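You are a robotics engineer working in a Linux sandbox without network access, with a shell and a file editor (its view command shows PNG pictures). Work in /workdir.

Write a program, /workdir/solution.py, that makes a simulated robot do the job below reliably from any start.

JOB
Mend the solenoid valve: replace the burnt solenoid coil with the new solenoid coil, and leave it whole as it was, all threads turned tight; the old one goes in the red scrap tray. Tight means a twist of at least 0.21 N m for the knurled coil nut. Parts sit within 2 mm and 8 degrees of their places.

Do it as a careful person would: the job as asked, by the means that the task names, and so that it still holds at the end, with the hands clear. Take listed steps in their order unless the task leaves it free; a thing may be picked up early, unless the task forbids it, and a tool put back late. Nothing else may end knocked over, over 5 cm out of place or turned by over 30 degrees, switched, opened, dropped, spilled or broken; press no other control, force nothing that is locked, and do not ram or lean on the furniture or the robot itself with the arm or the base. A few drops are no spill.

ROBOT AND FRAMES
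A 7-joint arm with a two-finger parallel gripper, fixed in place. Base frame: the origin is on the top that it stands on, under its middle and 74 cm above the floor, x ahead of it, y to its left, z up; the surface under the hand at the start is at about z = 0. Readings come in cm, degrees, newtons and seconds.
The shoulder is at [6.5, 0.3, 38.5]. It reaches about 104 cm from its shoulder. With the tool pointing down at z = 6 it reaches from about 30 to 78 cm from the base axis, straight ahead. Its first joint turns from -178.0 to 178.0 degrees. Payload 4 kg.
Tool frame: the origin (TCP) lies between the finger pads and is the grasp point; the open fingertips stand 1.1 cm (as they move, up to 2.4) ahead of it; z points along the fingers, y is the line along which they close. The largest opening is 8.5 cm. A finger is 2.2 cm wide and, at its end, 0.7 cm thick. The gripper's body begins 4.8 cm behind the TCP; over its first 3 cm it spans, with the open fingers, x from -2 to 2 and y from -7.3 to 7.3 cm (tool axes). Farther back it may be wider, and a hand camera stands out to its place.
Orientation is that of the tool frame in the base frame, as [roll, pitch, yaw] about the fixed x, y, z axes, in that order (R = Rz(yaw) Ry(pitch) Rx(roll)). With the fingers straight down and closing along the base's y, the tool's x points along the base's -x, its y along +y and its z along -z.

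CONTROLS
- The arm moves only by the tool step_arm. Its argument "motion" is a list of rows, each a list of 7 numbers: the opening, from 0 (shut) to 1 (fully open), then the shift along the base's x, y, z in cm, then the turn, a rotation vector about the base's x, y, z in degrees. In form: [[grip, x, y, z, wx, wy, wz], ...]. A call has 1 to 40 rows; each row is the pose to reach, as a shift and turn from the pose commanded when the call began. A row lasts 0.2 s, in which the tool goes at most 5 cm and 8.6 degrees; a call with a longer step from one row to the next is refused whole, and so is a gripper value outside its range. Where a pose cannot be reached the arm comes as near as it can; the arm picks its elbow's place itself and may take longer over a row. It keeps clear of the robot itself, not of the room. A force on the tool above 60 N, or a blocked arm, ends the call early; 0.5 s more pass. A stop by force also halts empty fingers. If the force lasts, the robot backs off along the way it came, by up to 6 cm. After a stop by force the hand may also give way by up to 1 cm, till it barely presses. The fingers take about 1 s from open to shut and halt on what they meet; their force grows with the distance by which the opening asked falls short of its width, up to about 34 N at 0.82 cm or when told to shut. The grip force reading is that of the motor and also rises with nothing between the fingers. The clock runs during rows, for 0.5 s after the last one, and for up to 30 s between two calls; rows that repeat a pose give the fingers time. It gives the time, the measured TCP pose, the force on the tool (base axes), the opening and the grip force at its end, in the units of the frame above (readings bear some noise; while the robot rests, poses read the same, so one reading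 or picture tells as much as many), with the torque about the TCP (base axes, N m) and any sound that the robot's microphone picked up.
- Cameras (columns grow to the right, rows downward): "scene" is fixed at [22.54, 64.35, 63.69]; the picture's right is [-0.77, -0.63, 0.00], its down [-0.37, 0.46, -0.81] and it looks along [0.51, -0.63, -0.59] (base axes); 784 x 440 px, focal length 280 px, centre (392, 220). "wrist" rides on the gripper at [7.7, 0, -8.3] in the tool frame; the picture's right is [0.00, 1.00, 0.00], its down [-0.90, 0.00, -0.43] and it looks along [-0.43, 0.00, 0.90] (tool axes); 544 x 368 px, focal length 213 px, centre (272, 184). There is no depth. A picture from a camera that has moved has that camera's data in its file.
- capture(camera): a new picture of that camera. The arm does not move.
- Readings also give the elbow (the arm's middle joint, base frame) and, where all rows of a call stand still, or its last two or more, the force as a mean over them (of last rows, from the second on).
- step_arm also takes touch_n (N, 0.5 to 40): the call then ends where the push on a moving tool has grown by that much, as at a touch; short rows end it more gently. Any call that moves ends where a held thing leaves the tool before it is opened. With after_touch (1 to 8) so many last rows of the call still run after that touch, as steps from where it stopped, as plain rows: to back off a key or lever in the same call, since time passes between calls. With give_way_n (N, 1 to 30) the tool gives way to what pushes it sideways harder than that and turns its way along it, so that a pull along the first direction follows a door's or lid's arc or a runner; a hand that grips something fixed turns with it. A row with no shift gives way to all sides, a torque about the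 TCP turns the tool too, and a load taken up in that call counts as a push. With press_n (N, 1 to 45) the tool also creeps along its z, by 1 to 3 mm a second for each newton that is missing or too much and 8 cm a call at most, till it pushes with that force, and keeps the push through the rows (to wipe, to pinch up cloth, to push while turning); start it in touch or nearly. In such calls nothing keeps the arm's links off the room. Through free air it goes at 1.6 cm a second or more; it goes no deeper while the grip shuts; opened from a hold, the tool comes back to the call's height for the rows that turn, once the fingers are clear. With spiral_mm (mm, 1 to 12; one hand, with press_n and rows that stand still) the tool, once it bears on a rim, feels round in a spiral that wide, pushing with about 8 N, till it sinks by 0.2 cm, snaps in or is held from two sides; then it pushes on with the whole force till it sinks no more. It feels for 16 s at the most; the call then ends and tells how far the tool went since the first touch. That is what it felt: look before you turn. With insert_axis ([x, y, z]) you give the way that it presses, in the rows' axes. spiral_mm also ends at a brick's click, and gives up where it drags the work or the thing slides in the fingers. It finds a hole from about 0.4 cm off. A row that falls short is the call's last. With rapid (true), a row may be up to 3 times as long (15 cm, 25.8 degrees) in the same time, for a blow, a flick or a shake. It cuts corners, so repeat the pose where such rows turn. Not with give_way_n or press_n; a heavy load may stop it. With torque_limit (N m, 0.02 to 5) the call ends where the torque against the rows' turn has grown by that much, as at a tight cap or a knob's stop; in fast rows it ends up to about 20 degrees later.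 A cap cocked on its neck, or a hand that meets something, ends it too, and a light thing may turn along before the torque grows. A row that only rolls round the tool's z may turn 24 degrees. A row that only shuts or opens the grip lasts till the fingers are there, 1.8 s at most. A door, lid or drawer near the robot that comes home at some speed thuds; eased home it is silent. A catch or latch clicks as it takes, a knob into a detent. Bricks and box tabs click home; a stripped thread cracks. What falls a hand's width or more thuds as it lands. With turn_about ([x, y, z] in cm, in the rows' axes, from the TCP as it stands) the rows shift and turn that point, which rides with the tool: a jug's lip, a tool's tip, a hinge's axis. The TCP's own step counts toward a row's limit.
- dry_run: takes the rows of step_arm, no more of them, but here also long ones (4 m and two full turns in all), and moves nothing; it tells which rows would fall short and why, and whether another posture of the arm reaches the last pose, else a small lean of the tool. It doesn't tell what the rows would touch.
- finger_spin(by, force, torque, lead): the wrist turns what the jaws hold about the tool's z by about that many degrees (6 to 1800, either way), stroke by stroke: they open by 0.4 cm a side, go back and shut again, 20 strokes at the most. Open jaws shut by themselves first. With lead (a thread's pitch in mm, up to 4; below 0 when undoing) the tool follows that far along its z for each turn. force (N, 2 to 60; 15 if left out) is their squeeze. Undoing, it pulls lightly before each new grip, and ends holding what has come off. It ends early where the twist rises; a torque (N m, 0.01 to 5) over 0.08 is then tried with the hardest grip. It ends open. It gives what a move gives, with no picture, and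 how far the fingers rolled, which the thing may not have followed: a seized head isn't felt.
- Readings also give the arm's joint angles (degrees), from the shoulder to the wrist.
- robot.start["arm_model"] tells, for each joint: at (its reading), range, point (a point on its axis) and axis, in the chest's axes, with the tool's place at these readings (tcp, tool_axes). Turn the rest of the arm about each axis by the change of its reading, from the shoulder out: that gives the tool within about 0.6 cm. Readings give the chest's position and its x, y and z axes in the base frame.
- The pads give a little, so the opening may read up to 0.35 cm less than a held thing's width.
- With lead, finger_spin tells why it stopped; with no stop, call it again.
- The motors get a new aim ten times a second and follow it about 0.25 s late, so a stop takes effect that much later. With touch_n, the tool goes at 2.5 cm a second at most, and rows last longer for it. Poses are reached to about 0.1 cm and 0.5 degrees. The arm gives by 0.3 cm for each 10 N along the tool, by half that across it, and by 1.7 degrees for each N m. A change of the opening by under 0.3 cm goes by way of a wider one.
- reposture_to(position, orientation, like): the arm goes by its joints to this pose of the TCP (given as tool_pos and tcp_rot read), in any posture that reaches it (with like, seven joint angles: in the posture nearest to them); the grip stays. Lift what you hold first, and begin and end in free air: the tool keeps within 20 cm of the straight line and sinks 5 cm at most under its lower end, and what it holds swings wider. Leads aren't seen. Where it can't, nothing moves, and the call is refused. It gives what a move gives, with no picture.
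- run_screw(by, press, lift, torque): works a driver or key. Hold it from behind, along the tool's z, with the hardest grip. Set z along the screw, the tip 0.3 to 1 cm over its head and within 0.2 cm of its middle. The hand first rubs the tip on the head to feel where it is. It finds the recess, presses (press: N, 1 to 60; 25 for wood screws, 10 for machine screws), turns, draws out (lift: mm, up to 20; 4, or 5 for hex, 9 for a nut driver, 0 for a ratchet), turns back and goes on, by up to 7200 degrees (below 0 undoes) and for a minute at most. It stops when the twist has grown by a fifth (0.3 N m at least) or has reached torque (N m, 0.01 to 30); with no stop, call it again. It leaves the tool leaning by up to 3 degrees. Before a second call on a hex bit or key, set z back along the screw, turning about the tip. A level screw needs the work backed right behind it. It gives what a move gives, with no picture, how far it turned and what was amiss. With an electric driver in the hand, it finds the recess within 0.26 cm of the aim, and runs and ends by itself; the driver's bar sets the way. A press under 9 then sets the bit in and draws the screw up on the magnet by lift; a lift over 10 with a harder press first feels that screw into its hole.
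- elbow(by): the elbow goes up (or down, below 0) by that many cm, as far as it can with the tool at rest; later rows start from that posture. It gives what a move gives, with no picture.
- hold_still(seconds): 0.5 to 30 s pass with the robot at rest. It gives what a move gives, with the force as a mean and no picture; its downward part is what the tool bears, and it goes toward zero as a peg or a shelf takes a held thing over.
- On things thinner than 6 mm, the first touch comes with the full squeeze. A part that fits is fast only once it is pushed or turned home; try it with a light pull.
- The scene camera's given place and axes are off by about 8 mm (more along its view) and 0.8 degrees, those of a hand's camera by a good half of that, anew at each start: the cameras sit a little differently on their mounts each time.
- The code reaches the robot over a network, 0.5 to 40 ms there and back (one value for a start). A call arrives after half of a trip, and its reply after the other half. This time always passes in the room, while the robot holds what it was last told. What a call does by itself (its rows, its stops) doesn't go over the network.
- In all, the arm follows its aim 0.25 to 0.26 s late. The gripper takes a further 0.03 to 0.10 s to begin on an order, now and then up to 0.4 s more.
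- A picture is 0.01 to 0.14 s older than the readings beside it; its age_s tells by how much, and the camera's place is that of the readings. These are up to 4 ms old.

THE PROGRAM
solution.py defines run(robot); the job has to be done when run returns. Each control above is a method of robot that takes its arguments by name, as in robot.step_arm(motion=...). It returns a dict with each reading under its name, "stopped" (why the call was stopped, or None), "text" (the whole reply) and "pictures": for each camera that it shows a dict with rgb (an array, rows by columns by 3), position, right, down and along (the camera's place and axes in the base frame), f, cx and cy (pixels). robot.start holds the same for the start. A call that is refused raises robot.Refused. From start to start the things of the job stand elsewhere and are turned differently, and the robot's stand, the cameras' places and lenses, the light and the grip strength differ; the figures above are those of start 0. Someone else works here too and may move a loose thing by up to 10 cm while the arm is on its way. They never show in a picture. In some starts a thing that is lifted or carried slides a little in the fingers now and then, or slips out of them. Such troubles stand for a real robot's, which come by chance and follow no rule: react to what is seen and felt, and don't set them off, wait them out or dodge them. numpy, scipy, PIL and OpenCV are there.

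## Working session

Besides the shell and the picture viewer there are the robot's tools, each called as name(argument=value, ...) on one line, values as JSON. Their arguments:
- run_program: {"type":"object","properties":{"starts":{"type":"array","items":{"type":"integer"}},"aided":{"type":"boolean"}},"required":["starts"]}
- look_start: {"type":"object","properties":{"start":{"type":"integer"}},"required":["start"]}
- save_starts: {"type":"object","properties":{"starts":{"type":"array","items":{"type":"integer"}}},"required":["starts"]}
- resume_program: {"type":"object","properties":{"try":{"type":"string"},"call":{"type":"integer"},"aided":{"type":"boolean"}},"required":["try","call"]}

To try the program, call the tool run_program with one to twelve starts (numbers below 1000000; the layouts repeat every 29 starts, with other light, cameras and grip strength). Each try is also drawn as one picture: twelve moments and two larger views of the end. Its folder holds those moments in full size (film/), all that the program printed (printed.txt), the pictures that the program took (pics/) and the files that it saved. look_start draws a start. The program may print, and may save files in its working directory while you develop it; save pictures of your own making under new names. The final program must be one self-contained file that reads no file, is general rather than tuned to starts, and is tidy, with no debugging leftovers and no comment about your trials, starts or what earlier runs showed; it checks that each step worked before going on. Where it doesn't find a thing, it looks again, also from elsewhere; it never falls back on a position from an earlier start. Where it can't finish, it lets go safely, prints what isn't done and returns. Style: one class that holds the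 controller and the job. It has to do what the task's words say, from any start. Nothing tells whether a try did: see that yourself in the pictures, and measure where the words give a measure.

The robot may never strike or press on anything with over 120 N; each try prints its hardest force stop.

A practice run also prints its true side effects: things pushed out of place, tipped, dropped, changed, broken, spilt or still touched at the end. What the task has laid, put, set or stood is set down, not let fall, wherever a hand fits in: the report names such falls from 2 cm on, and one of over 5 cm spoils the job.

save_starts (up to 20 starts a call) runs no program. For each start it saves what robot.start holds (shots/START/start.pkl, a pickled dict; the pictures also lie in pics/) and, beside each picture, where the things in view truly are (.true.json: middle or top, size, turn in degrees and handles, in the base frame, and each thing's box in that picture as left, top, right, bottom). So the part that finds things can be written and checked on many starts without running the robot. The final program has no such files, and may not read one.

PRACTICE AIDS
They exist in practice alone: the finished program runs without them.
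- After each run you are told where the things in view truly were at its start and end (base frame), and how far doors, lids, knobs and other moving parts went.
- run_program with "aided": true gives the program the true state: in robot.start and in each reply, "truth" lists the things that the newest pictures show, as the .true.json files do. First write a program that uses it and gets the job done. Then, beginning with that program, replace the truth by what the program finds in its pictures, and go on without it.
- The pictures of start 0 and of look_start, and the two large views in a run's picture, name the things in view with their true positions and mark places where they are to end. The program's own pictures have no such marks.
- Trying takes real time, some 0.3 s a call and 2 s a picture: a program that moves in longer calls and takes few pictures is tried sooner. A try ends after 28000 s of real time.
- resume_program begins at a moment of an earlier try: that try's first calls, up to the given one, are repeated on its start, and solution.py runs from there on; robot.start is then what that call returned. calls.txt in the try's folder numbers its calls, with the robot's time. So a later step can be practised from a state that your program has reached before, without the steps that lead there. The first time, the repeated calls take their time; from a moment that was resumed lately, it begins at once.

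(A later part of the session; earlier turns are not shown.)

```bash
cd /workdir && cat part1.py
```

```text
"""Replaces the burnt coil of a solenoid valve. Lengths are in cm, angles in degrees."""
import contextlib
import itertools
from types import SimpleNamespace as Bag

import cv2
import numpy as np
from scipy.optimize import least_squares
from scipy.spatial import cKDTree
from scipy.spatial.transform import Rotation

# ---------------------------------------------------------------- geometry

UP = np.array([0.0, 0.0, 1.0])
FLAT = np.array([1.0, 1.0, 0.0])


def wrap(angle):
    return (angle + 180) % 360 - 180


def heading(angle):
    return np.array([np.cos(np.radians(angle)), np.sin(np.radians(angle)), 0.0])


def bearing(vector):
    return float(np.degrees(np.arctan2(vector[1], vector[0])))


def apart(a, b=0):
    """Distance in plan."""
    return np.linalg.norm((a - b)[..., :2], axis=-1)


def unit(vectors):
    return vectors / np.maximum(np.linalg.norm(vectors, axis=-1, keepdims=True), 1e-9)


def turn(rotvec):
    return Rotation.from_rotvec(rotvec, degrees=True).as_matrix()


def place(at=(0, 0, 0), axes=np.eye(3)):
    pose = np.eye(4)
    pose[:3, :3], pose[:3, 3] = axes, at
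    return pose


def carry(pose, points):
    return points @ pose[:3, :3].T + pose[:3, 3]


def nudge(pose, change):
    """The pose shifted by change[:3] and turned about its own origin by change[3:]."""
    return place(pose[:3, 3] + change[:3], turn(change[3:]) @ pose[:3, :3])


def raised(pose, by):
    return place(by * UP) @ pose


def tilt(pose):
    return np.degrees(np.arccos(np.clip(pose[2, 2], -1, 1)))


def grid(reach, step):
    ticks = np.arange(-reach, reach + step / 2, step)
    return np.stack(np.meshgrid(ticks, ticks), -1).reshape(-1, 2)


# ---------------------------------------------------------------- models of the things

# Bounds of log brightness, log red/green and log green/blue, each relative to the bench.
TONES = np.array([[[-9.0, -0.55], [-0.08, 0.05], [-0.16, -0.025]],
                  [[-0.50, 9.0], [-0.09, 0.00], [-0.16, -0.06]],
                  [[-1.20, 9.0], [-0.06, 0.27], [0.22, 0.90]],
                  [[-1.30, 0.00], [0.12, 0.46], [0.02, 0.34]],
                  [[-0.70, -0.20], [-0.09, -0.01], [-0.16, -0.06]],
                  [[-9.0, 0.10], [0.38, 9.0], [-0.15, 0.04]],
                  [[-0.60, 0.30], [-0.02, 0.04], [-0.02, 0.04]],
                  [[-9.0, 0.00], [-0.08, 0.27], [-0.16, 0.90]],
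                  [[-0.80, 9.0], [-0.09, 0.04], [-0.16, 0.04]],
                  [[0.22, 9.0], [-0.20, 0.05], [-0.22, 0.30]]], np.float32)
TONE_SLACK = np.array([0.2, 0.04, 0.04], np.float32)
BLACK, STEEL, BRASS, BROWN, GREY, RED, BENCH, HOLE, LABEL, SHINY_BRASS = range(10)
LUG_REACH = 3.01


def disc(radius, corners=24, x=0.0, y=0.0):
    angles = np.arange(corners) * 2 * np.pi / corners
    return np.c_[x + radius * np.cos(angles), y + radius * np.sin(angles)]


def rect(x0, x1, y0, y1):
    return np.array([[x0, y0], [x1, y0], [x1, y1], [x0, y1]], float)


def prism(outline, z0, z1, tone, step=0.35):
    """A convex solid as points on its edges, spots on its faces and its bounding planes."""
    sides = np.roll(outline, -1, 0) - outline
    corners, length = len(outline), np.linalg.norm(sides, axis=1)
    along = np.c_[unit(sides), np.zeros(corners)]
    out = np.cross(along, UP)
    offsets = (out[:, :2] * outline).sum(1)
    count = np.maximum(1, np.round(length / step)).astype(int)
    side = np.repeat(np.arange(corners), count)
    rim = outline[side] + sides[side] * np.concatenate([(np.arange(n) + 0.5) / n for n in count])[:, None]
    inside = outline.mean(0) + grid(np.ptp(outline, axis=0).max() / 2, step)
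    inside = inside[(inside @ out[:, :2].T < offsets - 0.02).all(1)]
    layers = round((z1 - z0) / step)

    def table(xy, *columns):
        return np.hstack([xy] + [np.broadcast_to(c, (len(xy), np.shape(c)[-1])) for c in columns])

    edges, spots = [], []
    for z, cap in ((z1, UP), (z0, -UP)):
        spots.append(table(inside, [z], cap * step ** 2))
        edges.append(table(rim, [z], along[side], out[side] if layers else cap, cap, [0]))
    for z in z0 + (z1 - z0) * (np.arange(layers) + 0.5) / max(layers, 1):
        spots.append(table(rim, [z], out[side] * (length / count)[side, None] * (z1 - z0) / layers))
        edges.append(table(outline, [z], UP, out, np.roll(out, 1, 0), [corners > 8]))
    edges, spots = np.vstack(edges), np.vstack(spots)
    return Bag(edge=edges[:, :3], along=edges[:, 3:6], left=edges[:, 6:9], right=edges[:, 9:12],
               smooth=edges[:, 12] > 0, spot=spots[:, :3], area=spots[:, 3:], tone=np.full(len(spots), tone),
               normal=np.vstack([out, UP, -UP]), offset=np.r_[offsets, z1, -z0], faces=np.array([corners + 2]))


def moved(model, pose):
    turned = {key: vars(model)[key] @ pose[:3, :3].T for key in ('along', 'left', 'right', 'area', 'normal')}
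    return Bag(**{**vars(model), **turned, 'edge': carry(pose, model.edge), 'spot': carry(pose, model.spot),
                  'offset': model.offset + turned['normal'] @ pose[:3, 3]})


def join(*models):
    return Bag(**{key: np.concatenate([vars(model)[key] for model in models]) for key in vars(models[0])})


def coil_model(tone, ring, bore):
    """A coil in these tones, about its middle, with the lug towards +x."""
    solids = [prism(disc(2.08), -2.14, 2.14, tone), prism(rect(1.8, LUG_REACH, -1.04, 1.04), -1.12, 1.12, tone),
              prism(disc(1.32), 2.14, 2.16, ring, 0.15), prism(disc(0.97), 2.16, 2.18, bore, 0.2),
              prism(disc(0.85), -2.16, -2.14, bore, 0.2)]
    if tone == BLACK:
        solids.append(moved(prism(rect(-0.42, 0.58, -0.91, 0.91), 3.02, 3.03, LABEL), place(axes=turn([0, 90, 0]))))
    return join(*solids)


COIL, BURNT_COIL = coil_model(BLACK, STEEL, BLACK), coil_model(BROWN, HOLE, HOLE)
SPACER = join(prism(disc(2.07), -0.46, 0.46, STEEL), prism(disc(0.89), -0.48, 0.48, HOLE, 0.2))
NUT = join(prism(disc(1.49), -0.7, 0.42, SHINY_BRASS, 0.25), prism(disc(1.28), 0.42, 0.9, SHINY_BRASS, 0.25),
           prism(disc(0.85), -0.72, -0.7, SHINY_BRASS, 0.15))
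TRAY = prism(rect(-5.96, 5.96, -6.91, 6.91), 0, 2.95, RED, 0.7)
BODY = join(prism(rect(-5.02, 5.02, -8.03, 8.03), 0, 0.44, GREY, 0.6),
            prism(rect(-3.64, 3.64, -5.36, 5.36), 0.44, 4.32, STEEL, 0.6),
            prism(disc(2.0, 6) @ [[0, 1], [-1, 0]], 4.32, 5.5, STEEL, 0.6),
            prism(disc(0.74), 5.5, 15.8, HOLE, 0.5),
            *[prism(disc(0.6, 12, x, y), 1.0, 1.08, STEEL, 0.4) for x in (-3.8, 3.8) for y in (-6.8, 6.8)],
            *[moved(prism(disc(0.73, 12), 3.64, 5.3, SHINY_BRASS, 0.4), place([0, y, 2.25], turn([0, 90, 0])))
              for y in (-3.3, 3.3)])
VALVE = join(BODY, *[moved(model, place(z * UP)) for model, z in
                     ((BURNT_COIL, 7.65), (SPACER, 10.25), (COIL, 12.85), (NUT, 15.85))])

# ---------------------------------------------------------------- the arm and the hand

SHOULDER = np.array([6.5, 0.3, 38.5])
UPPER_ARM, FOREARM, WRIST = 42.1, 31.45, np.array([0, 0, -31.0])


def posed(position, azimuth, pitch=0):
    """A tool pose with a level closing axis: the camera towards azimuth, the fingers pitched that way from plumb."""
    return place(position, turn(azimuth * UP) @ turn([0, -pitch, 0]) @ np.diag([1.0, -1, -1]))


def swing_and_lean(tool):
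    """The tool's azimuth, and the rotation vector that leans it away from straight down."""
    axis = np.cross(UP, -tool[:3, 2])
    lean = unit(axis) * np.degrees(np.arctan2(np.linalg.norm(axis), -tool[2, 2]))
    return bearing(turn(-lean) @ tool[:3, 0]), lean


def fingertip(gap):
    """How far the fingertips stand ahead of the TCP."""
    return np.interp(gap, [0, 3, 4.2, 6.4, 8.5], [2.4, 2.35, 2.2, 1.8, 1.1])


def hand_boxes(gap):
    """The fingers and the palm as x, y and z ranges in the tool frame."""
    tip, half = fingertip(gap), gap / 2
    finger = [[(-1.1, 1.1), (half, half + 0.75), (tip - 3.8, tip)],
              [(-0.8, 0.8), (half + 0.7, half + 1.5), (tip - 3.8, tip - 1.8)],
              [(-1.4, 1.4), (half + 0.3, half + 2.0), (tip - 5.2, tip - 3.4)],
              [(-2.0, 2.0), (min(half + 0.3, 1.5 + half / 3), half + 3.1), (-7.8, tip - 5.0)]]
    return finger + [[x, (-y[1], -y[0]), z] for x, y, z in finger] + [[(-2, 2), (-3.8, 3.8), (-7.8, -4.8)]]


def hand_balls(gap):
    """The fingers, the body and what stands out from it, and the wrist as balls (x, y, z, radius) in the tool frame."""
    tip, half = fingertip(gap), gap / 2
    side = [(x, half + 0.35, z, 0.5) for x in (-0.7, 0.7) for z in (1.8, tip - 1.6)]
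    side += [(0, half + 0.8, tip - 2.9, 1.0), (0, half + 1.0, tip - 4.6, 1.4), (0, half + 1.2, -5.8, 2.2),
             (-4.9, 1.6, -9.3, 2.2), (6.5, 2.2, -16.3, 2.8)]
    body = [(0, 0, -8.8, 4), (0, 0, -13, 4.5), (0, 0, -20, 6), (0, 0, -28, 7), (4.5, 0, -10.5, 2.5), (7.7, 0, -9.5, 3)]
    return np.array(side + [(x, -y, z, radius) for x, y, z, radius in side] + body)


def in_reach(tool, longest=69):
    """Whether the arm gets there with its elbow up, and without folding its wrist back or winding it to a stop."""
    span = carry(tool, WRIST) - SHOULDER
    stretch = np.linalg.norm(span)
    if not 26 < stretch < longest:
        return False
    corner = np.arccos((FOREARM ** 2 + stretch ** 2 - UPPER_ARM ** 2) / (2 * FOREARM * stretch))
    slope = np.arccos(span[2] / stretch) + corner
    hand = turn([0, -np.degrees(slope), 0]) @ turn(-bearing(span) * UP) @ tool[:3, :3]
    roll, bend, spin = bearing(hand[:, 2]), tilt(hand), bearing(hand[2] * [1, -1, 0])
    return abs(wrap(roll + spin)) < 155 if bend < 15 else abs(roll) < 85 and bend < 110 and abs(spin) < 156


# ---------------------------------------------------------------- seeing


def make_view(picture, mount, tool, gap):
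    """A wrist picture with its corrected camera, its gradients and how well each pixel suits each tone."""
    given = place(picture['position'], np.array([picture['right'], picture['down'], picture['along']]).T)
    image = cv2.GaussianBlur(np.asarray(picture['rgb'], np.float32), (0, 0), 0.6)
    view = Bag(given=given, camera=given @ mount, f=picture['f'], image=image,
               centre=np.array([picture['cx'], picture['cy']]) - 0.5,
               slope=np.dstack([cv2.Sobel(image, -1, *order, scale=1 / 8) for order in ((1, 0), (0, 1))]),
               free=np.zeros(image.shape[:2], np.float32))
    view.free[2:-2, 2:-2] = 1
    for box in hand_boxes(gap):
        corners = project(view, carry(tool, np.array(list(itertools.product(*box)))))
        cv2.fillConvexPoly(view.free, cv2.convexHull(np.round(corners).astype(np.int32)), 0)
    red, green, blue = np.moveaxis(np.log(image + 8), 2, 0)
    shade = np.dstack([green, red - green, green - blue])
    rough = cv2.blur(np.abs(cv2.Laplacian(cv2.GaussianBlur(green, (0, 0), 1.5), -1)), (9, 9))
    plain = (view.free > 0) & (image[..., 1] > 70)
    shade -= np.median(shade[plain & (rough <= np.median(rough[plain]))], axis=0)
    beyond = [np.maximum(low - shade, shade - high) / TONE_SLACK for low, high in TONES.transpose(0, 2, 1)]
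    view.tones = np.dstack([np.clip(1 - 2 * np.maximum.reduce(cv2.split(b)), -1, 1) * view.free for b in beyond])
    view.tones[..., SHINY_BRASS] = view.tones[..., [BRASS, SHINY_BRASS]].max(2)
    glare = (image[..., 1] > max(225, 0.96 * image[..., 1].max())) & (view.free > 0)
    for metal in (SHINY_BRASS, STEEL):
        view.tones[glare, metal] = 1
    bare = (view.tones[..., BENCH] > 0) & (np.linalg.norm(view.slope, axis=2) < 9)
    _, patches = cv2.connectedComponents(cv2.erode(bare.astype(np.uint8), np.ones((3, 3))))
    size, light = np.bincount(patches.ravel()), np.bincount(patches.ravel(), shade[..., 0].ravel())
    view.bench = ((size > 8000) & (light > -0.2 * size))[patches] & (patches > 0)
    return view


def project(view, points, camera=None):
    camera = view.camera if camera is None else camera
    local = (points - camera[:3, 3]) @ camera[:3, :3]
    return view.centre + view.f * local[..., :2] / np.maximum(local[..., 2:], 0.1)


def cast(view, pixels, z):
    """Where the rays of these pixels meet the level z."""
    rays = np.concatenate([(pixels - view.centre) / view.f, np.ones_like(pixels[..., :1])], -1) @ view.camera[:3, :3].T
    return view.camera[:3, 3] + rays * (z - view.camera[2, 3]) / np.minimum(rays[..., 2:], -1e-3)


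def pick(layer, pixels, *channel):
    """The layer at the nearest pixels; the border stands for everything outside."""
    column, row = (np.clip(np.round(pixels[..., k]).astype(int), 0, layer.shape[1 - k] - 1) for k in (0, 1))
    return layer[(row, column, *channel)]


def hidden(model, points, eye):
    """Which of the points the model's solids hide from the eye."""
    near = (points @ model.normal.T - model.offset).astype(np.float32)
    far = (eye @ model.normal.T - model.offset).astype(np.float32)
    first = np.cumsum(model.faces) - model.faces
    with np.errstate(divide='ignore', invalid='ignore'):
        share = near / (near - far)
    enter = np.maximum.reduceat(np.where(near > 0, np.where(far > 0, 2, share), 0), first, axis=1)
    leave = np.minimum.reduceat(np.where((near <= 0) & (far > 0), share, 1), first, axis=1)
    return (enter < leave).any(1)


def unblocked(view, points, others):
    return np.ones(len(points)) if others is None else 1.0 - hidden(others, points + 0.1 * UP, view.camera[:3, 3])


def edges_seen(view, model, pose):
    """The edge points that the model turns to the camera, with their pixels and their normals in the picture."""
    eye = carry(np.linalg.inv(pose), view.camera[:3, 3])
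    left, right = (((eye - model.edge) * face).sum(1) > 0 for face in (model.left, model.right))
    index = np.flatnonzero(np.where(model.smooth, left != right, left | right))
    index = index[~hidden(model, (model.edge + 0.007 * (model.left + model.right))[index], eye)]
    pixels = project(view, carry(pose, model.edge[index]))
    tangents = unit(project(view, carry(pose, model.edge[index] + 0.01 * model.along[index])) - pixels)
    return model.edge[index], pixels, tangents @ [[0, 1], [-1, 0]]


def likeness(view, model, pose, others=None, shifts=np.zeros((1, 2))):
    """How the picture's colours and edges agree with the model, at the best of these shifts in the picture.

    quality is about 1 for a true match in full sight; evidence also grows with how much is explained.
    """
    eye = carry(np.linalg.inv(pose), view.camera[:3, 3])
    size = (unit(eye - model.spot) * model.area).sum(1)
    index = np.flatnonzero(size > 0)
    stride = len(index) // 900 + 1
    index = index[::stride]
    index = index[~hidden(model, model.spot[index] + 0.005 * unit(model.area[index]), eye)]
    spots, tone, size = carry(pose, model.spot[index]), model.tone[index], size[index] * stride
    weight = size / np.sqrt(np.bincount(tone, size))[tone]
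    suits = pick(view.tones, project(view, spots) + shifts[:, None], tone) * unblocked(view, spots, others)
    colour = suits @ weight / max(weight.sum(), 1e-9)
    points, pixels, normals = edges_seen(view, model, pose)
    pixels = pixels + shifts[:, None]
    slope, free = pick(view.slope, pixels), pick(view.free, pixels) * unblocked(view, carry(pose, points), others)
    across = np.linalg.norm(slope[..., :3] * normals[:, :1] + slope[..., 3:] * normals[:, 1:], axis=2)
    along = np.linalg.norm(slope[..., :3] * normals[:, 1:] - slope[..., 3:] * normals[:, :1], axis=2)
    crisp = (across - along) / (across + along + 5)
    quality = 0.4 * colour + (crisp * free).sum(1) / max(len(normals), 1)
    evidence = 4 * suits @ size + ((crisp - 0.2) * free).sum(1)
    best, middle = quality.argmax(), carry(pose, model.edge.mean(0))
    shift = cast(view, project(view, middle) + shifts[best], middle[2]) - middle if len(shifts) > 1 else 0 * UP
    return Bag(quality=quality[best], colour=colour[best], evidence=evidence[best], pose=place(shift) @ pose)


def trace(view, model, pose, reach, others=None):
    """Pairs the model's edge points with the sharpest edges within reach pixels across them."""
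    points, pixels, normals = edges_seen(view, model, pose)
    steps = np.arange(-reach - 1, reach + 1.1, 0.5)
    lines = (pixels[:, None] + steps[:, None] * normals[:, None]).astype(np.float32)
    profile = cv2.remap(view.image, lines, None, cv2.INTER_LINEAR) if len(lines) else np.zeros((0, len(steps), 3))
    jump = np.linalg.norm(profile[:, 2:] - profile[:, :-2], axis=2)
    before, peak, after, steps = jump[:, :-2], jump[:, 1:-1], jump[:, 2:], steps[2:-2]
    worth = peak * ((peak >= before) & (peak > after)) * np.exp(-2 * (steps / reach) ** 2)
    best = np.arange(len(worth)), worth.argmax(1)
    offset = steps[best[1]] + 0.25 * (before - after)[best] / np.minimum((before - 2 * peak + after)[best], -1e-6)
    weight = np.clip(peak[best] / 30 - 0.15, 0, 1) * (worth[best] > 0) * pick(view.free, pixels)
    weight *= unblocked(view, carry(pose, points), others)
    return points, pixels + np.clip(offset, -reach, reach)[:, None] * normals, normals * np.sqrt(weight)[:, None]


def softened(errors, scale):
    return np.sign(errors) * np.sqrt(np.log1p((errors / scale) ** 2))


def fit(view, model, pose, spread, others=None):
    """The pose that lays the model on the picture's edges; spread says how far each of its six numbers may go."""
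    change, spread = np.zeros(6), np.array(spread, float)
    for reach in (4, 3, 2, 2):
        points, found, normals = trace(view, model, nudge(pose, change * spread), reach, others)

        def misfit(x):
            across = ((project(view, carry(nudge(pose, x * spread), points)) - found) * normals).sum(1)
            return np.r_[softened(across, reach / 3), x]
        change = least_squares(misfit, change, method='lm', max_nfev=60).x
    return nudge(pose, change * spread)


def calibrate(views, valve):
    """The camera's error on its mount and the valve's pose that suit all of these views."""
    spread, x = np.array([0.5, 0.5, 0.7, 0.5, 0.5, 0.5, 2, 2, 0, 0, 0, 5]), np.zeros(12)
    for reach in (4, 4, 3, 2, 2):
        pairs = []
        for view in views:
            view.camera = view.given @ nudge(np.eye(4), (x * spread)[:6])
            pose = nudge(valve, (x * spread)[6:])
            if not x.any():
                pose = fit(view, VALVE, centred(view, VALVE, pose, 2).pose, (1, 1, 1, 0, 0, 5))
            pairs.append((view, *trace(view, VALVE, pose, reach)))

        def misfit(y):
            mount, pose = nudge(np.eye(4), (y * spread)[:6]), nudge(valve, (y * spread)[6:])
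            across = np.concatenate([((project(view, carry(pose, points), view.given @ mount) - found) * normals).sum(1)
                                     for view, points, found, normals in pairs])
            return np.r_[softened(across, reach / 3 if x.any() else 5), y]
        x = least_squares(misfit, x, method='lm', max_nfev=200).x
    return nudge(np.eye(4), (x * spread)[:6]), nudge(valve, (x * spread)[6:])


def blobs(view, tones, z, radius, most, allowed=lambda points: True):
    """Middles of patches of about this radius on the level z: for each of the tones the clearest few."""
    cell, count, found = radius / 4, int(50 / (radius / 4)), []
    ticks = np.arange(-count, count + 1) * cell
    points = view.camera[:3, 3] * FLAT + np.dstack([*np.meshgrid(ticks, ticks), np.full((len(ticks),) * 2, z)])
    for tone in tones:
        plan = ((pick(view.tones, project(view, points), tone) > 0) & allowed(points)).astype(np.float32)
        plan = cv2.morphologyEx(plan, cv2.MORPH_CLOSE, np.ones((3, 3)))
        score = cv2.GaussianBlur(plan, (0, 0), 2.5) - 0.9 * cv2.GaussianBlur(plan, (0, 0), 7)
        peaks = (score >= cv2.dilate(score, np.ones((7, 7)))) & (score > 0.1)
        found += [point for point in points[peaks][np.argsort(-score[peaks])][:most]
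                  if all(apart(point, earlier) > cell * 1.5 for earlier in found)]
    return found


def best_of(view, model, poses, spread, others=None, reach=2, tries=4):
    """Of these rough poses the match that explains the picture best once it is fitted."""
    rough = sorted((likeness(view, model, pose, others, grid(reach, reach / 2)) for pose in poses),
                   key=lambda match: -match.evidence)
    return max((likeness(view, model, fit(view, model, match.pose, spread, others), others) for match in rough[:tries]),
               key=lambda match: match.evidence)


def centred(view, model, pose, reach, others=None):
    """The best match within reach (cm) of this pose, on its level."""
    pixels = reach * view.f / np.linalg.norm(pose[:3, 3] - view.camera[:3, 3])
    pose = likeness(view, model, pose, others, grid(pixels, pixels / 6)).pose
    return likeness(view, model, pose, others, grid(pixels / 6, pixels / 18))


def spun(pose, step):
    return [nudge(pose, np.r_[0, 0, 0, 0, 0, angle]) for angle in range(0, 360, step)]
```

```bash
cd /workdir && sed -n 1,430p part2.py
```

```text
# ---------------------------------------------------------------- the job

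STEM_TOP = 15.9
PALM_STOP = 11.3          # the lowest TCP over the stem at which the palm stays off its tip
BLOCK_TOP, PLATE_TOP, TRAY_FLOOR = 4.32, 0.44, 0.4
THREAD_PITCH, THREAD_LENGTH = 0.15, 0.9
STROKE = 220              # how far the wrist turns the nut in one grip
TORQUES = (0.42, 0.32)    # N m: asked of the last turn, the second where the fingers slip at the first
PITCHES = (-30, -15, 0, 15, 30, 38, 45, 52, 60)   # of the hand just above the bench
LOOK_HEIGHT = 22
CLEAR_MATCH, FAIR_MATCH = 0.72, 0.55
KNURL_ALLOWANCE = 0.22    # the quality that the stripes of a lying nut take from its match
KNURL_BLUR = 0.3          # the least shift of the nut in the fingers that a picture tells reliably
EVEN_CONTRAST = 1.65      # between that of a part's plain end and that of its ringed end
SEARCH_RANGE = 72         # how far from the valve a part is looked for
FULL_STRETCH = 71.8       # from the shoulder to the wrist, for what is out of easy reach
CLUTTER_TOP = 27          # how high unknown things on the bench are taken to be

# How far a fit may go in x, y, z and about x, y, z.
ON_LEVEL, ON_STEM, ANYHOW = (1, 1, 0, 0, 0, 15), (0.1, 0.1, 0.5, 1, 1, 15), (0.3, 0.3, 0.3, 4, 4, 8)

TOPSY = place(axes=turn([180, 0, 0]))

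MAP_X, MAP_Y = np.arange(-70.0, 111), np.arange(-110.0, 111)
CELLS = np.dstack([*np.meshgrid(MAP_X, MAP_Y), np.zeros((len(MAP_Y), len(MAP_X)))])


def lying(pose):
    return 25 < tilt(pose) < 155


def far_off(pose):
    return apart(pose[:3, 3], SHOULDER) > 80


def righting(grip):
    """The pitch of the hand at which a part that is gripped like this stands upright."""
    return np.degrees(np.arctan2(grip[0, 2], -grip[2, 2]))


def lowest_corner(tool, gap):
    return tool[2, 3] + 2.35 * tool[2, 2] - 1.1 * abs(tool[2, 0]) - (gap / 2 + 0.7) * abs(tool[2, 1])


def unlikeness(tool, other):
    """How far apart, in plan, the fingers or the corners of the hand's body are in these two poses."""
    corners = np.array([[0, 0, 0], [5, 0, -9], [-5, 0, -9]])
    return apart(carry(tool, corners), carry(other, corners)).max()


def circle(radius, z):
    return np.c_[disc(radius), np.full(24, z)]


def within(pose, points, *half_sides):
    """Which points lie, in plan, inside a rectangle about this pose."""
    return (np.abs(carry(np.linalg.inv(pose), points))[..., :2] < half_sides).all(-1)


def loose_part(name, model, tones, radius, half, seat, depth):
    """half is half its height, seat the height of its middle on the valve, depth the TCP's height over its middle."""
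    return Bag(name=name, model=model, tones=tones, radius=radius, half=half, seat=seat, depth=depth,
               lug=half > 2, tumbles=half > 0.8, pose=None, grip=None, fell=False)


class ValveRepair:
    """Strips the valve's stem, scraps the burnt coil and builds the stack again with the new one.

    A step that may work at another go raises InterruptedError; RuntimeError ends the job.
    """

    def __init__(self, robot):
        self.robot, self.reading = robot, robot.start
        self.opening, self.held = 1.0, None
        self.mount, self.valve = np.eye(4), None
        self.in_sight, self.bare = np.zeros((2, *CELLS.shape[:2]))  # how often each cell was seen, and seen as bench
        self.shunned = []                                           # places where a part could not be set down
        self.blocked = []                                           # tool poses that something kept the hand from
        self.nut = loose_part('coil nut', NUT, [BRASS, SHINY_BRASS], 1.5, 0.85, 15.85, 1.8)
        self.upper = loose_part('sound coil', COIL, [BLACK], 2.1, 2.14, 12.85, 1.65)
        self.spacer = loose_part('spacer', SPACER, [STEEL], 2.1, 0.46, 10.25, 1.95)
        self.burnt = loose_part('burnt coil', BURNT_COIL, [BROWN], 2.1, 2.14, 7.65, 3.7)
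        self.new = loose_part('new coil', COIL, [BLACK], 2.1, 2.14, 7.65, 2.95)
        self.tray = loose_part('scrap tray', TRAY, [RED], 6.5, 0, 0, 0)
        self.parts = [self.nut, self.upper, self.spacer, self.burnt, self.new]

    def run(self):
        steps = [('find the valve', self.find_valve), ('find the tray', self.find, self.tray),
                 ('find the new coil', self.find, self.new), ('take off the nut', self.take_off, self.nut),
                 ('take off the sound coil', self.take_off, self.upper),
                 ('take off the spacer', self.take_off, self.spacer), ('scrap the burnt coil', self.scrap),
                 ('fit the new coil', self.put_on, self.new), ('fit the spacer', self.put_on, self.spacer),
                 ('fit the sound coil', self.put_on, self.upper), ('screw the nut tight', self.screw_on),
                 ('check the tray', self.scrap), ('check the valve', self.inspect)]
        try:
            while steps:
                self.persist(*steps[0][1:])
                steps.pop(0)
        except Exception as trouble:
            print(f'Stopped: {trouble}. Not done: {"; ".join(step[0] for step in steps)}.')
        self.withdraw()

    def persist(self, step, *arguments):
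        for _ in range(10):
            try:
                return step(*arguments)
            except InterruptedError as trouble:
                last = trouble
                self.recover()
        raise RuntimeError(last)

    def recover(self):
        """Empties the hand without letting anything fall, and takes it up out of the way."""
        for _ in range(5):
            with contextlib.suppress(InterruptedError):
                if self.held:
                    self.lift()
                    self.park()
                self.jaws(max(self.opening, 0.6))
                return self.lift()
        raise RuntimeError('the hand could not be freed')

    def withdraw(self):
        try:
            self.recover()
            self.move(raised(self.tool, max(0, 28 - self.tool[2, 3])))
        except (InterruptedError, RuntimeError, self.robot.Refused) as trouble:
            print(f'The hand could not be taken clear: {trouble}.')

    # ------------------------------------------------------------ moving

    @property
    def tool(self):
        axes = Rotation.from_euler('xyz', self.reading['tcp_rot'], degrees=True).as_matrix()
        return place(self.reading['tool_pos'], axes)

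    @property
    def gap(self):
        return self.reading['finger_gap']

    @property
    def stem(self):
        return self.valve[:3, 3]

    def step(self, rows, **guard):
        """Runs rows of shift and turn; tells whether the guard ended them, and notices a lost part."""
        motion = [[float(number) for number in (self.opening, *row)] for row in rows]
        self.reading = self.robot.step_arm(motion=motion, **guard)
        stopped, part = self.reading['stopped'] or '', self.held
        if part:
            part.pose = self.tool @ part.grip
            if self.gap < 2 * part.radius - 1:
                self.held, part.fell = None, True
                self.reading = self.robot.hold_still(seconds=1.5)
                raise InterruptedError(f'the {part.name} slipped out of the fingers')
        if stopped and 'asked' not in stopped:
            raise InterruptedError(stopped)
        return bool(stopped)

    def jaws(self, opening):
        self.opening = opening
        self.step(np.zeros((2, 6)))

    def path(self, goal, pace=4.0):
        """Poses on the straight way to goal; the wrist turns the way that stays within its range."""
        start = self.tool
        (first, first_lean), (last, last_lean) = swing_and_lean(start), swing_and_lean(goal)
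        here, there = (bearing(carry(pose, WRIST) - SHOULDER) for pose in (start, goal))
        wound = wrap(first - here)
        wound += 360 * np.round((self.reading['joint angles'][6] - wound) / 360)
        swing, shift = wrap(last - there) - wound + wrap(there - here), goal[:3, 3] - start[:3, 3]
        count = int(1 + max(np.linalg.norm(shift) / pace, (abs(swing) + np.linalg.norm(last_lean - first_lean)) / 8))
        return [place(start[:3, 3] + share * shift, turn(first_lean + share * (last_lean - first_lean))
                      @ posed(0, first + share * swing)[:3, :3]) for share in np.arange(1, count + 1) / count]

    def move(self, goal, pace=None, **guard):
        """Goes straight to goal at pace cm a row; tells whether the guard stopped it short."""
        for _ in range(6):
            start, poses = self.tool, self.path(goal, pace or (2.0 if self.held else 4.0))
            rows = [np.r_[pose[:3, 3] - start[:3, 3],
                          Rotation.from_matrix(pose[:3, :3] @ start[:3, :3].T).as_rotvec(degrees=True)]
                    for pose in poses[:38]]
            if self.step(rows + rows[-1:] * 2, **guard):
                return True
            if len(poses) <= 38:
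                break
        return False

    def settle(self, goal, tolerance=0.05):
        for _ in range(3):
            self.move(goal)
            if np.linalg.norm(self.tool[:3, 3] - goal[:3, 3]) < tolerance:
                return
        if np.linalg.norm(self.tool[:3, 3] - goal[:3, 3]) > 0.5:
            raise InterruptedError('the arm fell short of a pose')

    def lift(self):
        """Straight up till the hand and what it holds are off the bench, and off the stem if near it.

        A part that catches on the stem is put back and let go.
        """
        start, part = self.tool, self.held
        lowest = part.pose[2, 3] - part.half if part else start[2, 3] - 2.4
        near = self.valve is not None and apart(start[:3, 3], self.stem) < 6
        rise = (STEM_TOP + 1.5 if near else 5) - lowest
        guard = {'touch_n': 20} if part and self.on_stem(part) else {}
        if rise > 0 and self.move(raised(start, rise), pace=1.2, **guard):
            self.move(start, pace=0.4, touch_n=15)
            self.let_go()
            raise InterruptedError(f'the {part.name} catches on the stem')

    def overlook(self, outward):
        """Takes the hand high over the bench in this direction, with the arm in its plain posture."""
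        goal = posed(56 * heading(outward) + 42 * UP, outward)
        with contextlib.suppress(InterruptedError):
            self.move(raised(self.tool, 42 - self.tool[2, 3]))
        if self.tool[2, 3] < CLUTTER_TOP + 7:
            self.move(goal)
        if self.tool[2, 3] < CLUTTER_TOP + 7:
            self.move(place(4 * unit(self.tool[:3, 3] * FLAT)) @ self.tool, touch_n=8)
            raise InterruptedError('the arm is too folded to rise')
        try:
            self.reading = self.robot.reposture_to(position=goal[:3, 3].tolist(), orientation=[180, 0, outward],
                                                   like=[outward, 20, 0, 80, 0, 80, 0])
        except self.robot.Refused:
            self.move(goal)

    def travel(self, goal):
        """Up, across and down to goal, as high as the things on the way ask for. A contorted arm is unwound first."""
        joints = self.reading['joint angles']
        if not self.held and (abs(joints[2]) > 85 or abs(joints[4]) > 100 or joints[5] < 0):
            self.overlook(bearing(self.tool[:3, 3]))
        start, obstacles = self.tool, self.obstacles(self.held, sheer=True)
        way = [start] + self.path(goal, 2.5)
        for height in np.arange(max(start[2, 3], goal[2, 3]), 46, 1.5):
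            if self.room([raised(pose, height - pose[2, 3]) for pose in way], self.gap, obstacles, self.held) > 1.2:
                break
        if height > start[2, 3] + 0.3:
            self.move(raised(start, height - start[2, 3]), pace=1.2 if self.held else None)
        if height > goal[2, 3] + 0.3:
            self.move(raised(goal, height - goal[2, 3]))
        if self.room([goal], self.gap, obstacles, self.held) > 0:
            self.move(goal)
        elif self.move(goal, touch_n=12):
            self.blocked.append(goal)
            self.move(raised(self.tool, 5))
            raise InterruptedError('the hand met something on its way down')

    def twist(self, angle, **guard):
        """Rolls the hand about the stem (anticlockwise from above undoes); with shut fingers it follows the thread."""
        rise = THREAD_PITCH * angle / 360 if self.opening == 0 else 0
        shares = np.r_[np.linspace(0, 1, int(abs(angle) / 14) + 2)[1:], 1]
        return self.step(np.outer(shares, [0, 0, rise, 0, 0, angle]), **guard)

    # ------------------------------------------------------------ what is where

    def on_stem(self, part):
        return part.pose is not None and apart(part.pose[:3, 3], self.stem) < 0.6 and tilt(part.pose) < 15

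    def seated(self, part):
        return self.on_stem(part) and part.pose[2, 3] < part.seat + 0.1

    def support(self, points):
        """The height of what a part at these points would rest on."""
        return np.select([within(self.valve, points, 3.7, 5.4), within(self.valve, points, 5, 8), self.in_tray(points)],
                         [BLOCK_TOP, PLATE_TOP, TRAY_FLOOR])

    def in_tray(self, points):
        return self.tray.pose is not None and within(self.tray.pose, points, 5.4, 6.4)

    def others(self, part):
        """The valve and all parts but this one, as one model."""
        return join(moved(BODY, self.valve), *[moved(other.model, other.pose) for other in self.parts
                                               if other is not part and other.pose is not None])

    def note_footprint(self, thing, pose):
        """Counts the ground under a known thing as bench, so that only unknown things remain as clutter."""
        outline = carry(pose, thing.edge)[:, :2] - CELLS[0, 0, :2]
        ground = cv2.fillConvexPoly(np.zeros(self.bare.shape, np.uint8), cv2.convexHull(outline.astype(np.int32)), 1)
        self.bare[cv2.dilate(ground, np.ones((7, 7))) > 0] = np.inf

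    def open_bench(self, share=0.25):
        """For each cell its distance from the clutter (above 0) or into it (below 0).

        Bench is what looked like it in more than this share of the pictures: plain card may do so in a few.
        """
        bench = cv2.morphologyEx((self.bare > share * self.in_sight).astype(np.uint8), cv2.MORPH_CLOSE, np.ones((3, 3)))
        return cv2.distanceTransform(bench, cv2.DIST_L2, 5) - cv2.distanceTransform(1 - bench, cv2.DIST_L2, 5)

    def obstacles(self, part, sheer=False):
        """Points on everything but this part; clutter is taken to rise steeply from its foot, or even sheer."""
        depth = self.open_bench()
        near = apart(CELLS, self.stem) < SEARCH_RANGE + 20
        clutter = near & (depth < 0)
        points = [CELLS[clutter] + np.minimum(-2.2 * depth[clutter], CLUTTER_TOP)[:, None] * UP, self.others(part).spot]
        if sheer:
            walls = near & (depth > -13) & (cv2.dilate((depth < -3).astype(np.uint8), np.ones((5, 5))) > 0)
            points += [CELLS[walls] + z * UP for z in range(CLUTTER_TOP, 0, -3)]
        if self.tray.pose is not None:
            points.append(carry(self.tray.pose, TRAY.edge))
        return cKDTree(np.vstack(points))

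    @staticmethod
    def room(poses, gap, obstacles, held=None):
        """The least clearance of the hand, and of what it holds, at these poses."""
        balls = hand_balls(gap)
        if held:
            balls = np.vstack([balls, [*held.grip[:3, 3], max(held.half, 1.5)]])
        centres = np.array([carry(pose, balls[:, :3]) for pose in poses])
        above_bench = np.where(balls[:, 3] > 2.2, centres[..., 2], np.inf)
        return (np.minimum(obstacles.query(centres, distance_upper_bound=12)[0], above_bench) - balls[:, 3]).min()

    # ------------------------------------------------------------ looking

    def look(self):
        view = make_view(self.robot.capture(camera='wrist')['pictures']['wrist'], self.mount, self.tool, self.gap)
        pixels = project(view, CELLS)
        self.in_sight += pick(view.free, pixels)
        self.bare += pick(view.bench, pixels)
        return view

    def look_at(self, point, height, azimuth=None):
        """A picture from straight above the point, or from as near to that as the arm reaches."""
        now = swing_and_lean(self.tool)[0] if azimuth is None else azimuth
        obstacles, options = self.obstacles(self.held, sheer=True), []
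        for swing, pitch, short in itertools.product(range(-180, 180, 30), (0, 15, 30), range(0, 31, 6)):
            pose = posed(0, now + swing, pitch)
            pose[:3, 3] = point * FLAT + height * UP - 5.5 * heading(now + swing) - short * unit(point * FLAT)
            if in_reach(pose):
                tight = max(0, 2 - self.room([pose], self.gap, obstacles, self.held))
                ahead, _, below = carry(np.linalg.inv(pose), point * FLAT)
                out_of_sight = max(0, ahead - 0.28 * below - 2, 4 - ahead - 0.1 * below)
                options.append((abs(swing) / 60 + pitch / 5 + short / 2 + 3 * tight + 2 * out_of_sight, tight, pose))
        if not options:
            return self.look()
        _, tight, pose = min(options, key=lambda option: option[0])
        self.travel(raised(pose, max(0, 33 - height) if tight > 1 else 0))
        return self.look()

    def face_valve(self, height=LOOK_HEIGHT):
        """The tool pose over the stem from which the camera sees the lugs."""
        outward = bearing(self.stem)
        return posed(self.stem + height * UP, outward + np.clip(wrap(bearing(self.valve[:3, 0]) - outward), -140, 140))

    def valve_in(self, view, *expected):
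        """The best match for the valve under a patch that might be its nut, or where it is expected."""
        points = [*expected, *blobs(view, self.nut.tones, self.nut.seat + 0.5, self.nut.radius, 8)]
        matches = [best_of(view, VALVE, spun(place(point * FLAT), 15), ON_LEVEL, reach=4) for point in points]
        return max((match for match in matches if match.quality > 0.3), key=lambda match: match.quality, default=None)

    def find_valve(self):
        """Sweeps the bench for the valve, then measures it and the camera's mounting from several sides."""
        start = bearing(self.tool[:3, 3])
        for swing in (0, -40, -80, 40, 80, 120, -120):
            self.overlook(float(np.clip(start + swing, -150, 150)))
            match = self.valve_in(self.look())
            if match:
                point = match.pose[:3, 3]
                self.move(posed(point + 36 * UP - 5.5 * unit(point), bearing(point)))
                views = [self.look()]
                match = self.valve_in(views[0], point)
            if match and match.quality > 0.5:
                break
        else:
            raise RuntimeError('the valve is not to be seen')
        self.valve = match.pose
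        self.note_footprint(BODY, self.valve)
        front = self.face_valve(36)
        far_side = bearing(self.stem) - np.copysign(110, wrap(swing_and_lean(front)[0] - bearing(self.stem)))
        for pose in (posed(self.stem + 36 * UP, far_side), posed(self.stem + 21 * UP, far_side),
                     posed(self.stem + 21 * UP, bearing(self.stem)), self.face_valve(21), front):
            self.move(pose)
            views.append(self.look())
        self.mount, self.valve = calibrate(views, self.valve)
        if likeness(views[-2], VALVE, self.valve).quality < 0.6:
            raise InterruptedError('the valve could not be measured')
        for part in (self.nut, self.upper, self.spacer, self.burnt):
            part.pose = raised(self.valve, part.seat)

    def stances(self, view, part, point, step):
        """The part tried at about this point in each way that it may rest, step degrees apart; likeliest first."""
        foot = point * FLAT + self.support(point) * (part is not self.tray) * UP
        poses = [place(foot + part.half * UP)]
        tumbled = part.fell and part.tumbles
        if tumbled:
            poses.append(poses[0] @ TOPSY)
        if part.lug or part is self.tray:
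            poses = [pose for end in poses for pose in spun(end, step // 2 if part is self.tray else step)]
        for roll in ((-110, -55, 0, 55, 110, 180) if part.lug else (0,)) if tumbled else ():
            height = LUG_REACH if roll == 180 else part.radius
            poses += spun(place(foot + height * UP, turn([0, -90, 0]) @ turn(roll * UP)), step)
        matches = [centred(view, part.model, pose, 0.8 * part.radius) for pose in poses]
        enough = max(match.colour for match in matches) - 0.25
        return sorted((match for match in matches if match.colour > enough), key=lambda match: -match.evidence)

    def sightings(self, view, part, around=None):
        """Places in this picture where the part may be, off the stem and with bench round about; likeliest first."""
        others, depth, points = self.others(part), self.open_bench(0), [] if around is None else [around]
        for level in (0, BLOCK_TOP) if part.fell else (0,):
            points += blobs(view, part.tones, level + max(part.half, 1), part.radius * (1.15 if part.lug else 1), 20,
                            lambda cells: abs(self.support(cells) - level) < 1)
            if part.fell and part is self.spacer:
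                points += list(carry(self.valve, np.c_[grid(8, 2), np.full(81, level)]))

        def plausible(point):
            about = pick(depth, (point - CELLS[0, 0])[:2] + disc(1.3 * part.radius + 3))
            return (28 < apart(point) < 102 and apart(point, self.stem) < SEARCH_RANGE and (about > 0).mean() > 0.55
                    and (around is None or apart(point, around) < 2 + part.radius)
                    and (part is self.tray or unblocked(view, point[None], others)))
        matches = sorted((self.stances(view, part, point, 60)[0] for point in filter(plausible, points)),
                         key=lambda match: -match.quality)
        least = 0.35 if around is None else 0.15
        return [match.pose[:3, 3] for match in matches if match.quality > least and match.colour > 0.1]

    def close_look(self, part, spot):
        """The best match near this spot, seen from right above it; a loaded hand stays low."""
        view = self.look_at(spot, LOOK_HEIGHT - 5 if self.held else LOOK_HEIGHT + 10 * (part is self.tray))
        others = self.others(part)
        spots = self.sightings(view, part, spot)
        if not spots:
            return Bag(quality=0)
        poses = [match.pose for match in self.stances(view, part, spots[0], 15)[:10]]
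        match = best_of(view, part.model, poses, ON_LEVEL, others, tries=10)
        if part.fell:
            tipped = best_of(view, part.model, [match.pose], ANYHOW, others)
            match = tipped if tipped.quality > match.quality + 0.08 else match
        if lying(match.pose) and part is self.nut:
            on_it, round_it = ((pick(view.tones, project(view, points), BRASS) > 0).mean()
```

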